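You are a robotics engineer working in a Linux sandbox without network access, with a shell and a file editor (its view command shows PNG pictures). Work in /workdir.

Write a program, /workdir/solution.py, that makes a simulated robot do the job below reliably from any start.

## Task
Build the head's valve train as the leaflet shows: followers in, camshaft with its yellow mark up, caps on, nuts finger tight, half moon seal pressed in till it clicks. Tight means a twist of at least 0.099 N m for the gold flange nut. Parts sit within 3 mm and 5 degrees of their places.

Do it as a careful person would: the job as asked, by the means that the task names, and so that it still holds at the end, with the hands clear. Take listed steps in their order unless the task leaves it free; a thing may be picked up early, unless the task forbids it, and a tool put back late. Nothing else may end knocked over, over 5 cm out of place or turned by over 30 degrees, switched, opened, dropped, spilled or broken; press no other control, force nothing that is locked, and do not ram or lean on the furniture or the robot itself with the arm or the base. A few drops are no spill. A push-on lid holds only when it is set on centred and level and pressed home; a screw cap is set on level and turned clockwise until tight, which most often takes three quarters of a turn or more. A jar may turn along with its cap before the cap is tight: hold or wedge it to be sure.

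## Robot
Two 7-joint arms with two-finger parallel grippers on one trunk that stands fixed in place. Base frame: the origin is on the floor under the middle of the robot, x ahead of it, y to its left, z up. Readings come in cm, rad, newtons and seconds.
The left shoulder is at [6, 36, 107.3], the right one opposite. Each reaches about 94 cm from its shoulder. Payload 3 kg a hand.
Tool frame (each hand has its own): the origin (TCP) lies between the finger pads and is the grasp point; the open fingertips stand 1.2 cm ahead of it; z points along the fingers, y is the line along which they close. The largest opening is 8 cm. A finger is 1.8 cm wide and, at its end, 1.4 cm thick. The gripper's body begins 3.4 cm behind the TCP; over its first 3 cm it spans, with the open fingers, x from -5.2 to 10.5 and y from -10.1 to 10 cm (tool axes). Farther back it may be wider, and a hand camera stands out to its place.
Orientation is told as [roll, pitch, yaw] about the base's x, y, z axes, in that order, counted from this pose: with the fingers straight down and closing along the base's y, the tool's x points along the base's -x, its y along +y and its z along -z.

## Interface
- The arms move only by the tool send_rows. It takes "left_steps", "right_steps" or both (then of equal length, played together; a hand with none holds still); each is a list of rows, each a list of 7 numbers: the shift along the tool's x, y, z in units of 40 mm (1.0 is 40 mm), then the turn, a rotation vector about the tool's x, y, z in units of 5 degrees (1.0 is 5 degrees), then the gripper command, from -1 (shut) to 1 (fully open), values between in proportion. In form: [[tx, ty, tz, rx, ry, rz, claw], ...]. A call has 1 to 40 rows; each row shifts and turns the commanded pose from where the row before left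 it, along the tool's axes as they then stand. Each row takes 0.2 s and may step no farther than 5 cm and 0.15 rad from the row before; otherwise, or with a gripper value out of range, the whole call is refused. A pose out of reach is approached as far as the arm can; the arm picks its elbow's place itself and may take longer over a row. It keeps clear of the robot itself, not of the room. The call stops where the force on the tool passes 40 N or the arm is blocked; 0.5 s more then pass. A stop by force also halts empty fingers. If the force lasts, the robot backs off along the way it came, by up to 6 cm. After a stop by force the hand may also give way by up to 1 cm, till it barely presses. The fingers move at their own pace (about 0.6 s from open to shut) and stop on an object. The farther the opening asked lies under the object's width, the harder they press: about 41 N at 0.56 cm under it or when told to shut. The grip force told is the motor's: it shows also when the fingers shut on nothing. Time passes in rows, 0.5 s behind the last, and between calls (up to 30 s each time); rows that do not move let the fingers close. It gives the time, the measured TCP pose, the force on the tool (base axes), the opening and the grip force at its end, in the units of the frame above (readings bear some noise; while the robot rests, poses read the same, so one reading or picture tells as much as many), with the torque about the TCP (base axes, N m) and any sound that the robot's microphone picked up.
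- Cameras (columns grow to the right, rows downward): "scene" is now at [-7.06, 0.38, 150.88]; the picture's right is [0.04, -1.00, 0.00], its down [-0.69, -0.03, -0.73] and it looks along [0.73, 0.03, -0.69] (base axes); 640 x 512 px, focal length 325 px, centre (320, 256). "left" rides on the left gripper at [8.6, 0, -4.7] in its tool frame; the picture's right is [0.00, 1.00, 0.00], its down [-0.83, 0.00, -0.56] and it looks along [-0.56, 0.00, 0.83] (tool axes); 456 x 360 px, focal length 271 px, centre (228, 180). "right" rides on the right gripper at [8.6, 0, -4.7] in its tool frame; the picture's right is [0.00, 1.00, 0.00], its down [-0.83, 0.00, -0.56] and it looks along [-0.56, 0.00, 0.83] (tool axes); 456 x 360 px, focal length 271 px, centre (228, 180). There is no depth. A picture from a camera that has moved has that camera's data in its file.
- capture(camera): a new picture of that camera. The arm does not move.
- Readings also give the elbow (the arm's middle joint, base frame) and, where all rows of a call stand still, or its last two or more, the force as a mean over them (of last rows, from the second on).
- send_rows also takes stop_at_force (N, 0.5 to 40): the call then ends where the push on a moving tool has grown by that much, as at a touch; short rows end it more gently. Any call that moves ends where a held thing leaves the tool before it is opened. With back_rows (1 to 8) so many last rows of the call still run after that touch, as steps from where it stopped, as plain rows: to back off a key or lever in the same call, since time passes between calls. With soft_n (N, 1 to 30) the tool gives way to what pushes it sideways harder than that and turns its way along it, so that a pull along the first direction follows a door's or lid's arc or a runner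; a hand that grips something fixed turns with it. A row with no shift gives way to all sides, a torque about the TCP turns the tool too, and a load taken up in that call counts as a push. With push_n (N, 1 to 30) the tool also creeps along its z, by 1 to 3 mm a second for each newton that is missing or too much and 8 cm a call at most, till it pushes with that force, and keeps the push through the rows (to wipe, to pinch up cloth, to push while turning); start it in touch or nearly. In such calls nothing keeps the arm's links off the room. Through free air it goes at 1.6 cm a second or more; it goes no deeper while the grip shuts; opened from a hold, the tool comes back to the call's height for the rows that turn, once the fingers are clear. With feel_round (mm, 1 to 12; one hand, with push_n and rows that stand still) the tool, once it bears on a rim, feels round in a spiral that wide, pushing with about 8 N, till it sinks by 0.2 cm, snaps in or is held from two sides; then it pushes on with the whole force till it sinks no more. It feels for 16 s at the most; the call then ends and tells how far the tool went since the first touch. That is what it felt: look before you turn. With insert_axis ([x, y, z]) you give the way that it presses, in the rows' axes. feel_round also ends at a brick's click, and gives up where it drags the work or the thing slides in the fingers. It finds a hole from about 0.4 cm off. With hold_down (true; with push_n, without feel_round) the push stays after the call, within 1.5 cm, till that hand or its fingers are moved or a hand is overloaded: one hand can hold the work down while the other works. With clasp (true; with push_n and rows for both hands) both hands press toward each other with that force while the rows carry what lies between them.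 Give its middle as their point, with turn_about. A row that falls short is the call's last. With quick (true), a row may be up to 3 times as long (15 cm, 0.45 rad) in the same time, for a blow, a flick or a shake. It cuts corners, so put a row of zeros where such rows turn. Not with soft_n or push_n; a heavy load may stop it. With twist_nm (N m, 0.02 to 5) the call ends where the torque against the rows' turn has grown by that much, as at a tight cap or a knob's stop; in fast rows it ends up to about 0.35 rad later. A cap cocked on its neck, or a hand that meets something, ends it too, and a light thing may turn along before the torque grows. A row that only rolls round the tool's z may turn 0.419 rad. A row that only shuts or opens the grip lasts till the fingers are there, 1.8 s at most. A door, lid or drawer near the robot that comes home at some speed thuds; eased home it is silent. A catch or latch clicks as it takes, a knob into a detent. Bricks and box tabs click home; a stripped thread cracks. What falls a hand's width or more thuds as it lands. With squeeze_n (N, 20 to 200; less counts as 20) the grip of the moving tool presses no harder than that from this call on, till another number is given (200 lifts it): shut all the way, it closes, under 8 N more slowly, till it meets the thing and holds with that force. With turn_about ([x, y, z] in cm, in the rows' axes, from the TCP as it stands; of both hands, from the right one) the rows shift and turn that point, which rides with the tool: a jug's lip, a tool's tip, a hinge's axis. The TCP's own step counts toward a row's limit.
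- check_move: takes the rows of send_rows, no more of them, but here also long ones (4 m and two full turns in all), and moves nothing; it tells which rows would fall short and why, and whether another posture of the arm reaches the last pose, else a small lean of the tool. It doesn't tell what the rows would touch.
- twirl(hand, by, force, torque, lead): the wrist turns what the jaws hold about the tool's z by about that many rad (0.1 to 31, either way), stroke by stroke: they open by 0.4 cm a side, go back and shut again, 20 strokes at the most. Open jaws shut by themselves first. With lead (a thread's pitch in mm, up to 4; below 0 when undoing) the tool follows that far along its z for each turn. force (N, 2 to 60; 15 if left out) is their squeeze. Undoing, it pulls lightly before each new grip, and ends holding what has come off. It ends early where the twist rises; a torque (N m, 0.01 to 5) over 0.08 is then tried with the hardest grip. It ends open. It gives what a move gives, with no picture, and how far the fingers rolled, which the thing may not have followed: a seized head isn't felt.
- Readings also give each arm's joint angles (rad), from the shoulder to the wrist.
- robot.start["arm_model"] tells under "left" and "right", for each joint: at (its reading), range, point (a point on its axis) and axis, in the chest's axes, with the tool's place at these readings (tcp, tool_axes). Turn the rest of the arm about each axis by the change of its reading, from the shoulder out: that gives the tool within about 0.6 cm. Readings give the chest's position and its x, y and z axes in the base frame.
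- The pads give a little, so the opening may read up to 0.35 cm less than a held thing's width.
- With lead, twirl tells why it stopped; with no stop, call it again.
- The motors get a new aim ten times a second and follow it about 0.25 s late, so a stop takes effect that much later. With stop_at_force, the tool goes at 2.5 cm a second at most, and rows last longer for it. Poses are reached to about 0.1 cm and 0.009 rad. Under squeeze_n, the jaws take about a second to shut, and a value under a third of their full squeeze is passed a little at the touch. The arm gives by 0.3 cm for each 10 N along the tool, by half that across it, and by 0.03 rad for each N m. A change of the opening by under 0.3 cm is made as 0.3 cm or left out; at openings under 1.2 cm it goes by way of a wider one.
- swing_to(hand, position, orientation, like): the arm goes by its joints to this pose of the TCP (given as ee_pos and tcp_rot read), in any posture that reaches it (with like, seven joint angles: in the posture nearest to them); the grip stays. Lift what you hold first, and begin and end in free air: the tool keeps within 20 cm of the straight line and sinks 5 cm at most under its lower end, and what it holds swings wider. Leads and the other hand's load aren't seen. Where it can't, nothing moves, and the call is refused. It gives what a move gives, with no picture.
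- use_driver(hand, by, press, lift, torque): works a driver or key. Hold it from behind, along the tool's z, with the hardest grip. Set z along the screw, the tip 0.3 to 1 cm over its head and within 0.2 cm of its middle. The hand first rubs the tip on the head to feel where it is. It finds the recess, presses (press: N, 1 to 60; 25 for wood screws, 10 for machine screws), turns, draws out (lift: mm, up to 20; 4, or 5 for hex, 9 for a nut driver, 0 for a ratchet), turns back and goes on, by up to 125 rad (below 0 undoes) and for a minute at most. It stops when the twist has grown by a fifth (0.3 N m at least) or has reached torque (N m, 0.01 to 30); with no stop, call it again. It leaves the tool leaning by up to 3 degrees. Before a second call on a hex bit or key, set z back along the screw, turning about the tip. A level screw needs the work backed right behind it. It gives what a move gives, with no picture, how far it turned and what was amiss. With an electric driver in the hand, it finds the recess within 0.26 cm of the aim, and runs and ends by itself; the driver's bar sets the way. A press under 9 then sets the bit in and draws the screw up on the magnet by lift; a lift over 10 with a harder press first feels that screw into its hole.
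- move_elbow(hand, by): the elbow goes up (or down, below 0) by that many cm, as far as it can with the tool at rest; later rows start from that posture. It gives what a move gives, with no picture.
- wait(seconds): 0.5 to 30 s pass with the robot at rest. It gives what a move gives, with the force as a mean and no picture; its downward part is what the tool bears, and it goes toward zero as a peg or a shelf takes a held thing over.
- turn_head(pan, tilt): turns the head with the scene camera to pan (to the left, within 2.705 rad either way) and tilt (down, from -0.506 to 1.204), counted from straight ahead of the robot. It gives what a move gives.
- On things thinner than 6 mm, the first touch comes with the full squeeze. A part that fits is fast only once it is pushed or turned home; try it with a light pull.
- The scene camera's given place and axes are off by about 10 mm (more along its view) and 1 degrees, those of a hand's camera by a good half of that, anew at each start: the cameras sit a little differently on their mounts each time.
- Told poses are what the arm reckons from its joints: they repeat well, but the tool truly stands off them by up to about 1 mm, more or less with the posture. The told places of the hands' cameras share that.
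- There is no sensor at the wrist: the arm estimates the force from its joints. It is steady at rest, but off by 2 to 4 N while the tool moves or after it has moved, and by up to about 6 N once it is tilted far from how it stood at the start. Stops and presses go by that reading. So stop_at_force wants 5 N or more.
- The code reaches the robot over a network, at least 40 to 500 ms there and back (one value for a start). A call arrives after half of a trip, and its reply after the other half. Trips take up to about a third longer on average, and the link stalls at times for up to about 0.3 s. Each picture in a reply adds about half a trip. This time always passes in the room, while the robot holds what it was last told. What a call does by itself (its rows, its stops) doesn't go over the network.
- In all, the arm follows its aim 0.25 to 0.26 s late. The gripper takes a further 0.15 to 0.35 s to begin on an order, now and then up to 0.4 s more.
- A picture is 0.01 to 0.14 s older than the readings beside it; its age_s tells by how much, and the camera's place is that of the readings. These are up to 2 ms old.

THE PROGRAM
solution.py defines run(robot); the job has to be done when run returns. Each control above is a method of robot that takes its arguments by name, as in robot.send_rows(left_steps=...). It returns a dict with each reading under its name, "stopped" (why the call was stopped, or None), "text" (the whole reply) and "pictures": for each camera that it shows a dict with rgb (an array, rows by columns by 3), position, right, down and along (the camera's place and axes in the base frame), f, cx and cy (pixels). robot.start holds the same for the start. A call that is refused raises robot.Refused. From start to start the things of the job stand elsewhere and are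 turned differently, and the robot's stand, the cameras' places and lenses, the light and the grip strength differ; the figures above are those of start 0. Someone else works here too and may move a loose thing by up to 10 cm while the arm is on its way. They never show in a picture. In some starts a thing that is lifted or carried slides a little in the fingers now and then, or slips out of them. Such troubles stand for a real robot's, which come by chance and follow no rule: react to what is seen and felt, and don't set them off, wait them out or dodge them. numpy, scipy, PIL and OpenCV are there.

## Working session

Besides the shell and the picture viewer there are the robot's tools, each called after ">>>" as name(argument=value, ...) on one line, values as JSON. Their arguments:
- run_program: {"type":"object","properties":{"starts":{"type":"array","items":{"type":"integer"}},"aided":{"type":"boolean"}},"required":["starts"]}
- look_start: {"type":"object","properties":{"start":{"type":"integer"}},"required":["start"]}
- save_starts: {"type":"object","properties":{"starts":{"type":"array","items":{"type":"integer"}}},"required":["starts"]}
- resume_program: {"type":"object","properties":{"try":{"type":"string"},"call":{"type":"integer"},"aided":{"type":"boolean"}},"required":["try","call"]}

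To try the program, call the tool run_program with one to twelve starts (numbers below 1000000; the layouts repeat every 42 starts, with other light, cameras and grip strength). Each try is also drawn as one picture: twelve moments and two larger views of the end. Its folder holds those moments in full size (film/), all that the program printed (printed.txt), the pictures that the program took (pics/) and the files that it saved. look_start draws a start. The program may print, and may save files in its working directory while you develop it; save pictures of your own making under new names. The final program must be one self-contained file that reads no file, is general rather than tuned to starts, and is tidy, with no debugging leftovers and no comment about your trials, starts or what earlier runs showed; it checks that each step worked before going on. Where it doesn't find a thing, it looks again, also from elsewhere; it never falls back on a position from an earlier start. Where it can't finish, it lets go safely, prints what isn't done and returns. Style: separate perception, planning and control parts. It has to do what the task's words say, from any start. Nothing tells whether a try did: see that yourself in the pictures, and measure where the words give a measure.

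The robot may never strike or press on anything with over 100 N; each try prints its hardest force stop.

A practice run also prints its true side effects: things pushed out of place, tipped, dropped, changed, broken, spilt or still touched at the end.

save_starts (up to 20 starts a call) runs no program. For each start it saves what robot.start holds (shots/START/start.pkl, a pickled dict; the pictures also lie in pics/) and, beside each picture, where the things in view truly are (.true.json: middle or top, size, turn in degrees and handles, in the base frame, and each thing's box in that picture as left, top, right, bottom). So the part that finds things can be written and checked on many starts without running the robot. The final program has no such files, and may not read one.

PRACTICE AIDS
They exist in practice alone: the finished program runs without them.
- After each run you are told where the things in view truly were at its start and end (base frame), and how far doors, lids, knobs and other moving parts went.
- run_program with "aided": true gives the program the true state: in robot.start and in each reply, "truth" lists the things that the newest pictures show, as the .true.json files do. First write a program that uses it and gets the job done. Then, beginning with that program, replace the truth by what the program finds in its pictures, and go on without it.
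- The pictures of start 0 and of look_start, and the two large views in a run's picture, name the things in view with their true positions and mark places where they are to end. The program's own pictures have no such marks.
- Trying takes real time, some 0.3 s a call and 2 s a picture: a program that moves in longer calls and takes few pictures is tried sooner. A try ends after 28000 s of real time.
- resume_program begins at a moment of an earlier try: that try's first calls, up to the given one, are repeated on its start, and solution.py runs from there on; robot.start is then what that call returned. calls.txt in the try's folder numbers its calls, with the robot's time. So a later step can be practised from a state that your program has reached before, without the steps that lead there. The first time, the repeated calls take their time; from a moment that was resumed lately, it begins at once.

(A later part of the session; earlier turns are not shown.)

```bash
cd /workdir; sed -n 435,720p runs/028_start1/log.txt | cut -c1-230 | grep -v "^\[.*\] *#.*right [0-9]* {} " | head -230
```

```text
[  910.2]  SNAP 10 call 323
[  910.2]  > fit nut (-2.40 0.00 2.00 | 0.0 0.0 0.0)
[  910.2]    < plan [nut(-14.81 -22.62 -10.85 | 65.1 0.0 0.0), Leg[right take(-14.81 -22.62 -9.28 | 65.1 -5.0 0.0) leave(-2.40 0.00 4.27 | 60.0 -5.0 0.0) last=True w=1.3 cost=0.09]] cpu 0.3
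[  910.2]    > measure nut(-14.81 -22.62 -10.85 | 65.1 0.0 0.0) right (-14.81 -22.62 -9.28 | -114.9 5.0 180.0)
[  915.6]      look 71 right (-11.15 -28.88 -5.26 | -59.9 42.0 0.4) true nut head [-14.24 -27.11 -10.76] tool [-1.39 -1.83  6.14] yaw -87.0 tilt 0
[  922.2]      look 72 right (-14.84 -22.55 -5.82 | 65.1 -5.2 0.2) true nut head [-14.55 -22.61 -10.76] tool [ 0.38 -0.3   4.92] yaw -87.0 tilt 0
[  922.2]      likeness nut(-14.48 -22.66 -11.14 | 72.3 0.0 0.0) [view71, view72] 0.27
[  922.2]      likeness nut(-14.49 -22.64 -11.15 | 116.9 0.0 0.0) [view71, view72] 0.26
[  922.2]      likeness nut(-14.46 -22.68 -11.13 | 72.3 1.1 -3.5) [view71, view72] 0.24
[  922.2]      likeness nut(-14.48 -22.66 -11.14 | 72.3 0.0 0.0) [view71, view72] 0.27
[  922.2]      likeness nut(-14.48 -22.66 -11.14 | 72.3 0.0 0.0) [view71] 0.54
[  922.2]      likeness nut(-14.48 -22.66 -11.14 | 72.3 0.0 0.0) [view72] 0.00
[  922.2]    PRINT the nut is not where it was
[  922.2]    > search nut [-14.84 -22.55]
[  922.2]      > survey nut -14.839 -22.550
[  927.2]        look 73 right (-14.85 -11.85 5.31 | 89.7 41.9 -0.0) 
[  927.2]      > survey nut -14 -26
[  930.3]        look 74 right (-14.00 -15.40 5.19 | 90.3 42.3 0.0) 
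[  930.3]        likeness nut(-14.49 -22.47 -10.94 | 60.9 0.0 0.0) [view74] 0.47
[  930.3]        likeness nut(-14.22 -26.92 -10.90 | 9.3 0.0 0.0) [view74] 0.44
[  930.3]        likeness nut(-19.03 -22.74 -10.87 | 6.9 0.0 0.0) [view74] 0.49
[  930.3]        likeness nut(-18.66 -27.05 -10.47 | 63.2 0.0 0.0) [view74] 0.44
[  930.3]      > survey nut -16 -12
[  934.0]        look 75 right (-16.04 -1.38 5.32 | 90.1 42.2 0.0) 
[  934.0]      > survey nut -4 -26
[  937.9]        look 76 right (-9.34 -16.83 5.21 | 119.8 41.6 -0.1) 
[  937.9]      > survey nut -8 -38
[  941.7]        look 77 right (-13.32 -28.82 5.25 | 119.8 41.9 -0.3) 
[  941.7]        likeness nut(-18.45 -31.80 -10.76 | 5.8 0.0 0.0) [view77] 0.52
[  941.7]        likeness nut(-13.89 -31.52 -10.46 | 60.6 0.0 0.0) [view77] 0.57
[  941.7]        likeness nut(-14.20 -27.12 -10.78 | 62.6 0.0 0.0) [view77] 0.50
[  941.7]      > survey nut 5 -26
[  946.4]        look 78 right (-0.36 -16.81 5.28 | 120.0 42.3 0.1) true cap head [ 0.03 -9.59  1.04] tool [-7.33 -3.95 -0.95] yaw -91.0 tilt 0
[  946.4]      > survey nut -15 -1
[  951.8]        look 79 right (-24.16 4.30 5.27 | 150.2 41.9 0.3) 
[  951.8]      > survey nut 4 -38
[  957.8]        look 80 right (-1.29 -28.80 5.19 | 120.0 42.2 -0.1) 
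[  957.8]      > survey nut -16 9
[  963.8]        look 81 right (-25.19 14.31 5.39 | 150.0 42.0 0.0) 
[  963.8]      > survey nut -16 20
[  967.1]        look 82 right (-25.19 25.27 5.34 | 150.0 42.0 0.0) 
[  967.1]      > survey nut -7 23
[  970.5]        look 83 right (-17.54 23.03 5.29 | -179.9 42.0 0.0) 
[  970.5]      > survey nut 3 26
[  973.8]        look 84 right (-6.21 20.68 5.32 | -150.0 42.2 -0.0) 
[  973.8]    < plan [nut(-14.20 -27.12 -10.78 | 62.6 0.0 0.0), Leg[right take(-14.20 -27.12 -9.20 | 62.6 -5.0 0.0) leave(-2.40 0.00 4.27 | 60.0 -5.0 0.0) last=True w=1.3 cost=0.09]] cpu 0.2
[  973.8]    > measure nut(-14.20 -27.12 -10.78 | 62.6 0.0 0.0) right (-14.20 -27.12 -9.20 | -117.4 5.0 180.0)
[  980.8]      look 85 right (-21.61 -27.10 -5.07 | 179.8 42.0 -0.4) true nut head [-18.84 -27.32 -10.76] tool [-1.75  0.25  6.08] yaw -87.0 tilt 0
[  986.0]      look 86 right (-14.23 -27.11 -5.75 | 62.6 -4.8 0.0) true nut head [-14.24 -27.11 -10.76] tool [0.42 0.01 4.99] yaw -87.0 tilt 0
[  986.0]      likeness nut(-14.29 -27.10 -11.17 | 66.2 0.0 0.0) [view85, view86] 0.53
[  986.0]      likeness nut(-14.29 -27.11 -11.17 | 126.0 0.0 0.0) [view85, view86] 0.53
[  986.0]      likeness nut(-14.31 -27.09 -11.15 | 126.1 -2.3 0.5) [view85, view86] 0.28
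[  986.0]      likeness nut(-14.29 -27.11 -11.17 | 126.0 0.0 0.0) [view85, view86] 0.53
[  986.0]      likeness nut(-14.29 -27.11 -11.17 | 126.0 0.0 0.0) [view85] 0.55
[  986.0]      likeness nut(-14.29 -27.11 -11.17 | 126.0 0.0 0.0) [view86] 0.51
[  986.0]    < plan [nut(-14.29 -27.11 -11.17 | 126.0 0.0 0.0), Leg[right take(-14.29 -27.11 -9.59 | 66.0 -5.0 0.0) leave(-2.40 0.00 4.27 | 60.0 -5.0 0.0) last=True w=1.3 cost=0.10]] cpu 0.1
[  986.0]    > grasp 
[  992.6]      #358 right 5 {'stop_at_force': 9} (-14.30 -27.13 -9.63 | 65.7 -4.8 0.1) gap 2.57 F [0.9, -2.2, -0.9] |  
[  994.6]      #359 right 3 {'squeeze_n': 60} (-14.30 -27.14 -9.63 | 65.7 -4.8 0.1) gap 1.22 F [0.6, -2.0, -0.7] |  
[  994.6]    < grasp (0.10 0.00 1.54 | 180.0 -5.0 180.0) cpu 0.0
[  994.6]    look 87 right (-14.30 -27.14 -9.63 | 65.7 -4.8 0.1) true nut head [-14.24 -27.01 -10.66] tool [-0.06 -0.    1.04] yaw -85.0 tilt 1
[  994.6]    < seen [(0.08 0.00 1.51 | 180.0 -2.8 180.0), 0.482] cpu 0.0
[  997.2]    > insert hold(0.10 0.00 1.54 | 180.0 -5.0 180.0) (-2.40 -0.00 2.70 | 60.0 0.0 0.0)
[ 1002.5]      look 88 right (-2.47 -0.03 5.66 | 60.0 -5.1 -0.1) true nut head [-2.48  0.01  4.54] tool [0.07 0.03 1.12] yaw -90.0 tilt 1
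[ 1002.5]      < seen [(0.08 -0.00 1.51 | 180.0 -3.4 180.0), 0.460] cpu 0.0
[ 1002.5]      < seen [(0.08 0.00 1.51 | 180.0 -3.8 180.0), 0.468] cpu 0.0
[ 1007.5]      #365 right 8 {'stop_at_force': 6} (-2.41 -0.07 4.38 | 60.0 -5.0 -0.1) gap 1.22 F [0.2, -0.5, -1.9] | row 8 (right hand): TOUCH; the commanded pose now lies on the row's line, as far along as the tool got 
[ 1011.2]    > run_down nut(-2.40 -0.00 2.70 | 60.0 0.0 0.0)
[ 1020.1]      #370 right 6 {'stop_at_force': 9} (-2.42 0.05 4.18 | 179.9 0.0 0.0) gap 2.34 F [0.8, -1.3, -0.5] T [0.2, 0.11, 0.04] |  
[ 1022.1]      #371 right 3 {'squeeze_n': 60} (-2.39 -0.02 4.22 | -179.6 -0.0 0.1) gap 1.22 F [1.5, -2.8, -1.4] T [0.07, 0.23, 0.05] |  
[ 1124.3]  SNAP 11 call 395
[ 1124.3]  > fit nut (2.40 0.00 2.00 | 0.0 0.0 0.0)
[ 1124.3]    < plan [nut(-13.89 -31.52 -10.46 | 60.6 0.0 0.0), Leg[right take(-13.89 -31.52 -8.77 | 60.6 -15.0 0.0) leave(2.40 0.00 4.39 | 0.0 -15.0 0.0) last=True w=1.3 cost=0.97]] cpu 0.1
[ 1124.3]    > measure nut(-13.89 -31.52 -10.46 | 60.6 0.0 0.0) right (-13.89 -31.52 -8.77 | -119.4 15.0 -180.0)
[ 1132.9]      look 89 right (-17.54 -25.20 -4.73 | 120.1 42.2 0.1) true nut head [-18.84 -27.32 -10.76] tool [-3.18  2.18  5.26] yaw -87.0 tilt 0
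[ 1137.2]      look 90 right (-13.77 -31.58 -5.30 | 60.7 -15.2 0.1) true nut head [-13.94 -31.61 -10.76] tool [1.54 0.12 5.24] yaw -87.0 tilt 0
[ 1137.2]      likeness nut(-13.98 -31.57 -11.21 | 65.6 0.0 0.0) [view89, view90] 0.27
[ 1137.2]      likeness nut(-14.08 -31.36 -10.36 | 118.9 0.0 0.0) [view89, view90] 0.27
[ 1137.2]      likeness nut(-14.08 -31.38 -10.39 | 118.9 0.5 0.2) [view89, view90] 0.27
[ 1137.2]      likeness nut(-14.08 -31.36 -10.36 | 118.9 0.0 0.0) [view89, view90] 0.27
[ 1137.2]      likeness nut(-14.08 -31.36 -10.36 | 118.9 0.0 0.0) [view89] 0.54
[ 1137.2]      likeness nut(-14.08 -31.36 -10.36 | 118.9 0.0 0.0) [view90] 0.00
[ 1137.2]    PRINT the nut is not where it was
[ 1137.2]    > search nut [-13.77 -31.58]
[ 1137.2]      > survey nut -13.767 -31.579
[ 1142.6]        look 91 right (-13.68 -20.92 5.32 | 90.3 41.9 0.2) 
[ 1142.6]        likeness nut(-13.92 -31.35 -10.78 | 68.2 0.0 0.0) [view91] 0.47
[ 1142.6]        likeness nut(-18.67 -27.22 -10.66 | 61.7 0.0 0.0) [view91] 0.49
[ 1142.6]        likeness nut(-14.43 -22.55 -10.60 | 56.8 0.0 0.0) [view91] 0.55
[ 1142.6]        likeness nut(-18.94 -22.83 -10.63 | 61.9 0.0 0.0) [view91] 0.52
[ 1142.6]      > survey nut -14 -26
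[ 1145.7]        look 92 right (-14.06 -15.43 5.30 | 90.3 41.9 0.2) 
[ 1145.7]        likeness nut(-14.50 -22.45 -10.65 | 51.8 0.0 0.0) [view92] 0.52
[ 1145.7]        likeness nut(-18.97 -22.74 -10.63 | 59.7 0.0 0.0) [view92] 0.50
[ 1145.7]      > survey nut -8 -38
[ 1149.3]        look 93 right (-7.99 -27.38 5.33 | 89.8 42.0 -0.3) 
[ 1149.3]        likeness nut(-13.77 -31.48 -10.50 | 61.9 0.0 0.0) [view93] 0.51
[ 1149.3]      > survey nut -4 -26
[ 1153.5]        look 94 right (-9.33 -16.78 5.27 | 119.9 42.2 0.0) 
[ 1153.5]      > survey nut 4 -38
[ 1158.3]        look 95 right (-1.23 -28.80 5.28 | 120.4 42.1 0.2) 
[ 1158.3]      > survey nut 5 -26
[ 1162.5]        look 96 right (-0.33 -16.79 5.37 | 119.9 42.2 -0.2) true cap head [ 0.03 -9.59  1.04] tool [-7.4  -3.9  -0.85] yaw -91.0 tilt 0
[ 1162.5]      > survey nut -16 -12
[ 1167.8]        look 97 right (-25.17 -6.66 5.31 | 149.9 41.9 0.2) 
[ 1167.8]      > survey nut -15 -1
[ 1170.9]        look 98 right (-24.16 4.34 5.30 | 149.7 42.0 -0.5) 
[ 1170.9]      > survey nut -16 9
[ 1174.1]        look 99 right (-25.30 14.30 5.28 | 150.1 42.1 0.2) 
[ 1174.1]      > survey nut -16 20
[ 1177.1]        look 100 right (-25.11 25.34 5.30 | 150.1 42.1 0.2) 
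[ 1177.1]      > survey nut -7 23
[ 1180.1]        look 101 right (-17.59 23.00 5.28 | -179.9 41.9 -0.1) 
[ 1180.1]      > survey nut 3 26
[ 1183.5]        look 102 right (-6.16 20.66 5.19 | -149.9 42.1 0.2) 
[ 1183.5]    > search nut
[ 1183.5]      > survey nut -14 -26
[ 1188.4]        look 103 right (-24.66 -25.98 5.30 | 180.0 42.0 -0.1) 
[ 1188.4]        likeness nut(-19.19 -22.96 -10.77 | 65.5 0.0 0.0) [view103] 0.50
[ 1188.4]        likeness nut(-14.19 -31.46 -10.60 | 12.2 0.0 0.0) [view103] 0.49
[ 1188.4]        likeness nut(-18.93 -27.32 -10.70 | 43.2 0.0 0.0) [view103] 0.49
[ 1188.4]        likeness nut(-14.70 -22.68 -10.63 | 61.9 0.0 0.0) [view103] 0.46
[ 1188.4]        likeness nut(-18.64 -31.75 -10.63 | 4.7 0.0 0.0) [view103] 0.50
[ 1188.4]    < plan [nut(-14.70 -22.68 -10.63 | 61.9 0.0 0.0), Leg[right take(-14.70 -22.68 -8.94 | 61.9 -15.0 -0.0) leave(2.40 0.00 4.39 | 0.0 -15.0 0.0) last=True w=1.3 cost=0.95]] cpu 0.2
[ 1188.4]    > measure nut(-14.70 -22.68 -10.63 | 61.9 0.0 0.0) right (-14.70 -22.68 -8.94 | -118.1 15.0 -180.0)
[ 1191.9]      look 104 right (-22.11 -22.68 -4.92 | 180.0 41.9 0.0) true nut head [-19.15 -22.92 -10.76] tool [-1.69  0.24  6.32] yaw -87.0 tilt 0
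[ 1197.3]      look 105 right (-14.68 -22.68 -5.48 | 61.6 -14.8 0.4) true nut head [-14.55 -22.61 -10.76] tool [ 1.23 -0.12  5.14] yaw -87.0 tilt 0
[ 1197.3]      likeness nut(-14.55 -22.62 -11.17 | 63.9 0.0 0.0) [view104, view105] 0.28
[ 1197.3]      likeness nut(-14.55 -22.63 -11.17 | 64.8 0.0 0.0) [view104, view105] 0.28
[ 1197.3]      likeness nut(-14.57 -22.62 -11.17 | 64.9 0.0 1.6) [view104, view105] 0.28
[ 1197.3]      likeness nut(-14.55 -22.63 -11.17 | 64.8 0.0 0.0) [view104, view105] 0.28
[ 1197.3]      likeness nut(-14.55 -22.63 -11.17 | 64.8 0.0 0.0) [view104] 0.57
[ 1197.3]      likeness nut(-14.55 -22.63 -11.17 | 64.8 0.0 0.0) [view105] 0.00
[ 1197.3]    PRINT the nut is not where it was
[ 1197.3]    > search nut [-14.68 -22.68]
[ 1197.3]      > survey nut -14.679 -22.680
[ 1202.4]        look 106 right (-14.73 -12.14 5.39 | 89.7 41.9 -0.3) 
[ 1202.4]      > survey nut -14 -26
[ 1205.2]        look 107 right (-13.97 -15.43 5.24 | 89.7 41.9 -0.2) 
[ 1205.2]        likeness nut(-14.51 -22.51 -10.94 | 68.9 0.0 0.0) [view107] 0.51
[ 1205.2]        likeness nut(-18.97 -22.74 -10.69 | 55.3 0.0 0.0) [view107] 0.49
[ 1205.2]      > survey nut -16 -12
[ 1208.5]        look 108 right (-16.13 -1.36 5.30 | 90.6 41.7 0.4) 
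[ 1208.5]      > survey nut -4 -26
[ 1212.2]        look 109 right (-9.35 -16.82 5.25 | 120.4 42.2 0.4) 
[ 1212.2]      > survey nut -8 -38
[ 1215.7]        look 110 right (-13.30 -28.84 5.32 | 120.1 41.8 0.0) 
[ 1215.7]        likeness nut(-18.41 -31.81 -10.65 | 62.6 0.0 0.0) [view110] 0.52
[ 1215.7]        likeness nut(-13.91 -31.57 -10.63 | 10.4 0.0 0.0) [view110] 0.55
[ 1215.7]      > survey nut 5 -26
[ 1220.1]        look 111 right (-0.32 -16.84 5.30 | 119.7 41.9 -0.3) true cap head [ 0.03 -9.59  1.04] tool [-7.4 -3.9 -0.9] yaw -91.0 tilt 0
[ 1220.1]      > survey nut -15 -1
[ 1225.5]        look 112 right (-24.19 4.33 5.21 | 150.1 42.2 0.0) 
[ 1225.5]      > survey nut 4 -38
[ 1231.5]        look 113 right (-1.30 -28.80 5.29 | 119.9 41.9 0.1) 
[ 1231.5]      > survey nut -16 9
[ 1237.5]        look 114 right (-25.22 14.34 5.14 | 150.3 42.2 0.2) 
[ 1237.5]      > survey nut -16 20
[ 1241.1]        look 115 right (-25.22 25.25 5.20 | 149.7 42.0 -0.1) 
[ 1241.1]      > survey nut -7 23
[ 1244.2]        look 116 right (-17.58 22.99 5.25 | -179.7 41.8 0.2) 
[ 1244.2]      > survey nut 3 26
[ 1247.6]        look 117 right (-6.24 20.70 5.28 | -150.0 42.0 0.2) 
[ 1247.6]    < plan [nut(-18.41 -31.81 -10.65 | 62.6 0.0 0.0), Leg[right take(-18.41 -31.81 -8.95 | 62.6 -15.0 -0.0) leave(2.40 0.00 4.39 | 0.0 -15.0 0.0) last=True w=1.3 cost=0.97]] cpu 0.1
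[ 1247.6]    > measure nut(-18.41 -31.81 -10.65 | 62.6 0.0 0.0) right (-18.41 -31.81 -8.95 | -117.4 15.0 180.0)
[ 1254.5]      look 118 right (-25.74 -31.73 -5.07 | 180.0 42.1 0.0) true nut head [-18.54 -31.82 -10.76] tool [1.53 0.09 9.05] yaw -87.0 tilt 0
[ 1260.2]      look 119 right (-18.43 -31.83 -5.51 | 62.5 -15.3 -0.1) true nut head [-18.54 -31.82 -10.76] tool [1.43 0.11 5.05] yaw -87.0 tilt 0
[ 1260.2]      likeness nut(-18.59 -31.89 -11.18 | 61.4 0.0 0.0) [view118, view119] 0.28
[ 1260.2]      likeness nut(-18.61 -31.89 -11.17 | 129.8 0.0 0.0) [view118, view119] 0.27
[ 1260.2]      likeness nut(-18.61 -31.88 -11.18 | 61.4 -0.2 0.5) [view118, view119] 0.28
[ 1260.2]      likeness nut(-18.59 -31.89 -11.18 | 61.4 0.0 0.0) [view118, view119] 0.28
[ 1260.2]      likeness nut(-18.59 -31.89 -11.18 | 61.4 0.0 0.0) [view118] 0.56
[ 1260.2]      likeness nut(-18.59 -31.89 -11.18 | 61.4 0.0 0.0) [view119] 0.00
[ 1260.2]    PRINT the nut is not where it was
[ 1260.2]    > search nut [-18.43 -31.83]
[ 1260.2]      > survey nut -18.426 -31.825
[ 1264.9]        look 120 right (-13.10 -22.56 5.23 | 60.1 41.9 0.1) 
[ 1264.9]        likeness nut(-13.93 -31.33 -10.51 | 8.4 0.0 0.0) [view120] 0.46
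[ 1264.9]        likeness nut(-18.66 -27.23 -10.49 | 39.2 0.0 0.0) [view120] 0.50
[ 1264.9]        likeness nut(-14.49 -22.56 -10.77 | 6.6 0.0 0.0) [view120] 0.54
[ 1264.9]        likeness nut(-18.95 -22.87 -10.53 | 18.0 0.0 0.0) [view120] 0.49
[ 1264.9]      > survey nut -14 -26
[ 1268.4]        look 121 right (-14.02 -15.46 5.25 | 89.9 42.1 -0.1) 
[ 1268.4]        likeness nut(-14.50 -22.51 -10.88 | 59.4 0.0 0.0) [view121] 0.50
[ 1268.4]        likeness nut(-19.03 -22.82 -10.88 | 63.5 0.0 0.0) [view121] 0.49
[ 1268.4]      > survey nut -8 -38
[ 1271.9]        look 122 right (-8.03 -27.35 5.22 | 89.9 42.1 -0.1) 
[ 1271.9]        likeness nut(-13.85 -31.52 -10.84 | 56.6 0.0 0.0) [view122] 0.50
[ 1271.9]      > survey nut -4 -26
[ 1276.2]        look 123 right (-9.35 -16.77 5.29 | 120.3 42.0 0.1) 
[ 1276.2]        likeness nut(-14.42 -22.49 -10.80 | 3.5 0.0 0.0) [view123] 0.49
[ 1276.2]      > survey nut -16 -12
[ 1280.2]        look 124 right (-25.18 -6.75 5.30 | 150.1 42.1 0.1) 
[ 1280.2]      > survey nut 4 -38
[ 1284.7]        look 125 right (-1.28 -28.85 5.16 | 119.9 41.7 0.2) 
[ 1284.7]      > survey nut 5 -26
[ 1288.8]        look 126 right (-0.32 -16.80 5.23 | 119.9 41.8 -0.3) true cap head [ 0.03 -9.59  1.04] tool [-7.32 -3.9  -0.91] yaw -91.0 tilt 0
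[ 1288.8]      > survey nut -15 -1
[ 1294.4]        look 127 right (-24.21 4.32 5.32 | 150.2 42.1 0.2) 
[ 1294.4]      > survey nut -16 9
[ 1297.8]        look 128 right (-25.16 14.30 5.20 | 150.2 42.1 0.2) 
[ 1297.8]      > survey nut -16 20
[ 1301.0]        look 129 right (-25.20 25.29 5.29 | 149.8 41.9 -0.1) 
[ 1301.0]      > survey nut -7 23
[ 1304.4]        look 130 right (-17.55 23.03 5.34 | 179.8 41.7 0.0) 
[ 1304.4]      > survey nut 3 26
[ 1307.7]        look 131 right (-6.14 20.79 5.24 | -149.7 42.0 -0.1) 
[ 1307.7]    > search nut
[ 1307.7]      > survey nut -14 -26
[ 1312.9]        look 132 right (-24.68 -25.94 5.27 | 179.9 42.3 0.0) 
[ 1312.9]        likeness nut(-18.97 -27.28 -10.50 | 56.4 0.0 0.0) [view132] 0.51
[ 1312.9]        likeness nut(-19.23 -22.95 -10.55 | 8.6 0.0 0.0) [view132] 0.50
[ 1312.9]        likeness nut(-14.33 -31.35 -10.25 | 11.2 0.0 0.0) [view132] 0.48
[ 1312.9]        likeness nut(-18.67 -31.71 -10.60 | 6.1 0.0 0.0) [view132] 0.51
[ 1312.9]      > survey nut -4 -26
[ 1316.0]        look 133 right (-14.60 -26.01 5.22 | -179.9 42.0 0.2) 
[ 1316.0]        likeness nut(-14.46 -22.67 -10.64 | 10.6 0.0 0.0) [view133] 0.53
[ 1316.0]        likeness nut(-18.51 -31.79 -10.89 | 5.1 0.0 0.0) [view133] 0.49
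[ 1316.0]        likeness nut(-13.95 -31.46 -10.70 | 61.0 0.0 0.0) [view133] 0.50
[ 1316.0]        likeness nut(-18.70 -27.32 -10.62 | 4.4 0.0 0.0) [view133] 0.52
[ 1316.0]      > survey nut -8 -38
[ 1319.3]        look 134 right (-17.29 -32.72 5.27 | 150.1 42.1 0.0) 
[ 1319.3]        likeness nut(-14.02 -31.66 -10.66 | 42.2 0.0 0.0) [view134] 0.59
[ 1319.3]        likeness nut(-18.53 -31.91 -10.82 | 65.5 0.0 0.0) [view134] 0.52
[ 1319.3]      > survey nut -16 -12
[ 1323.0]        look 135 right (-26.59 -11.93 5.31 | 179.6 42.1 -0.4) 
[ 1323.0]      > survey nut 5 -26
[ 1326.9]        look 136 right (-5.52 -26.02 5.20 | 179.9 41.8 0.0) 
[ 1326.9]      > survey nut 4 -38
[ 1330.8]        look 137 right (-6.57 -38.01 5.30 | 179.9 41.8 0.0) 
```

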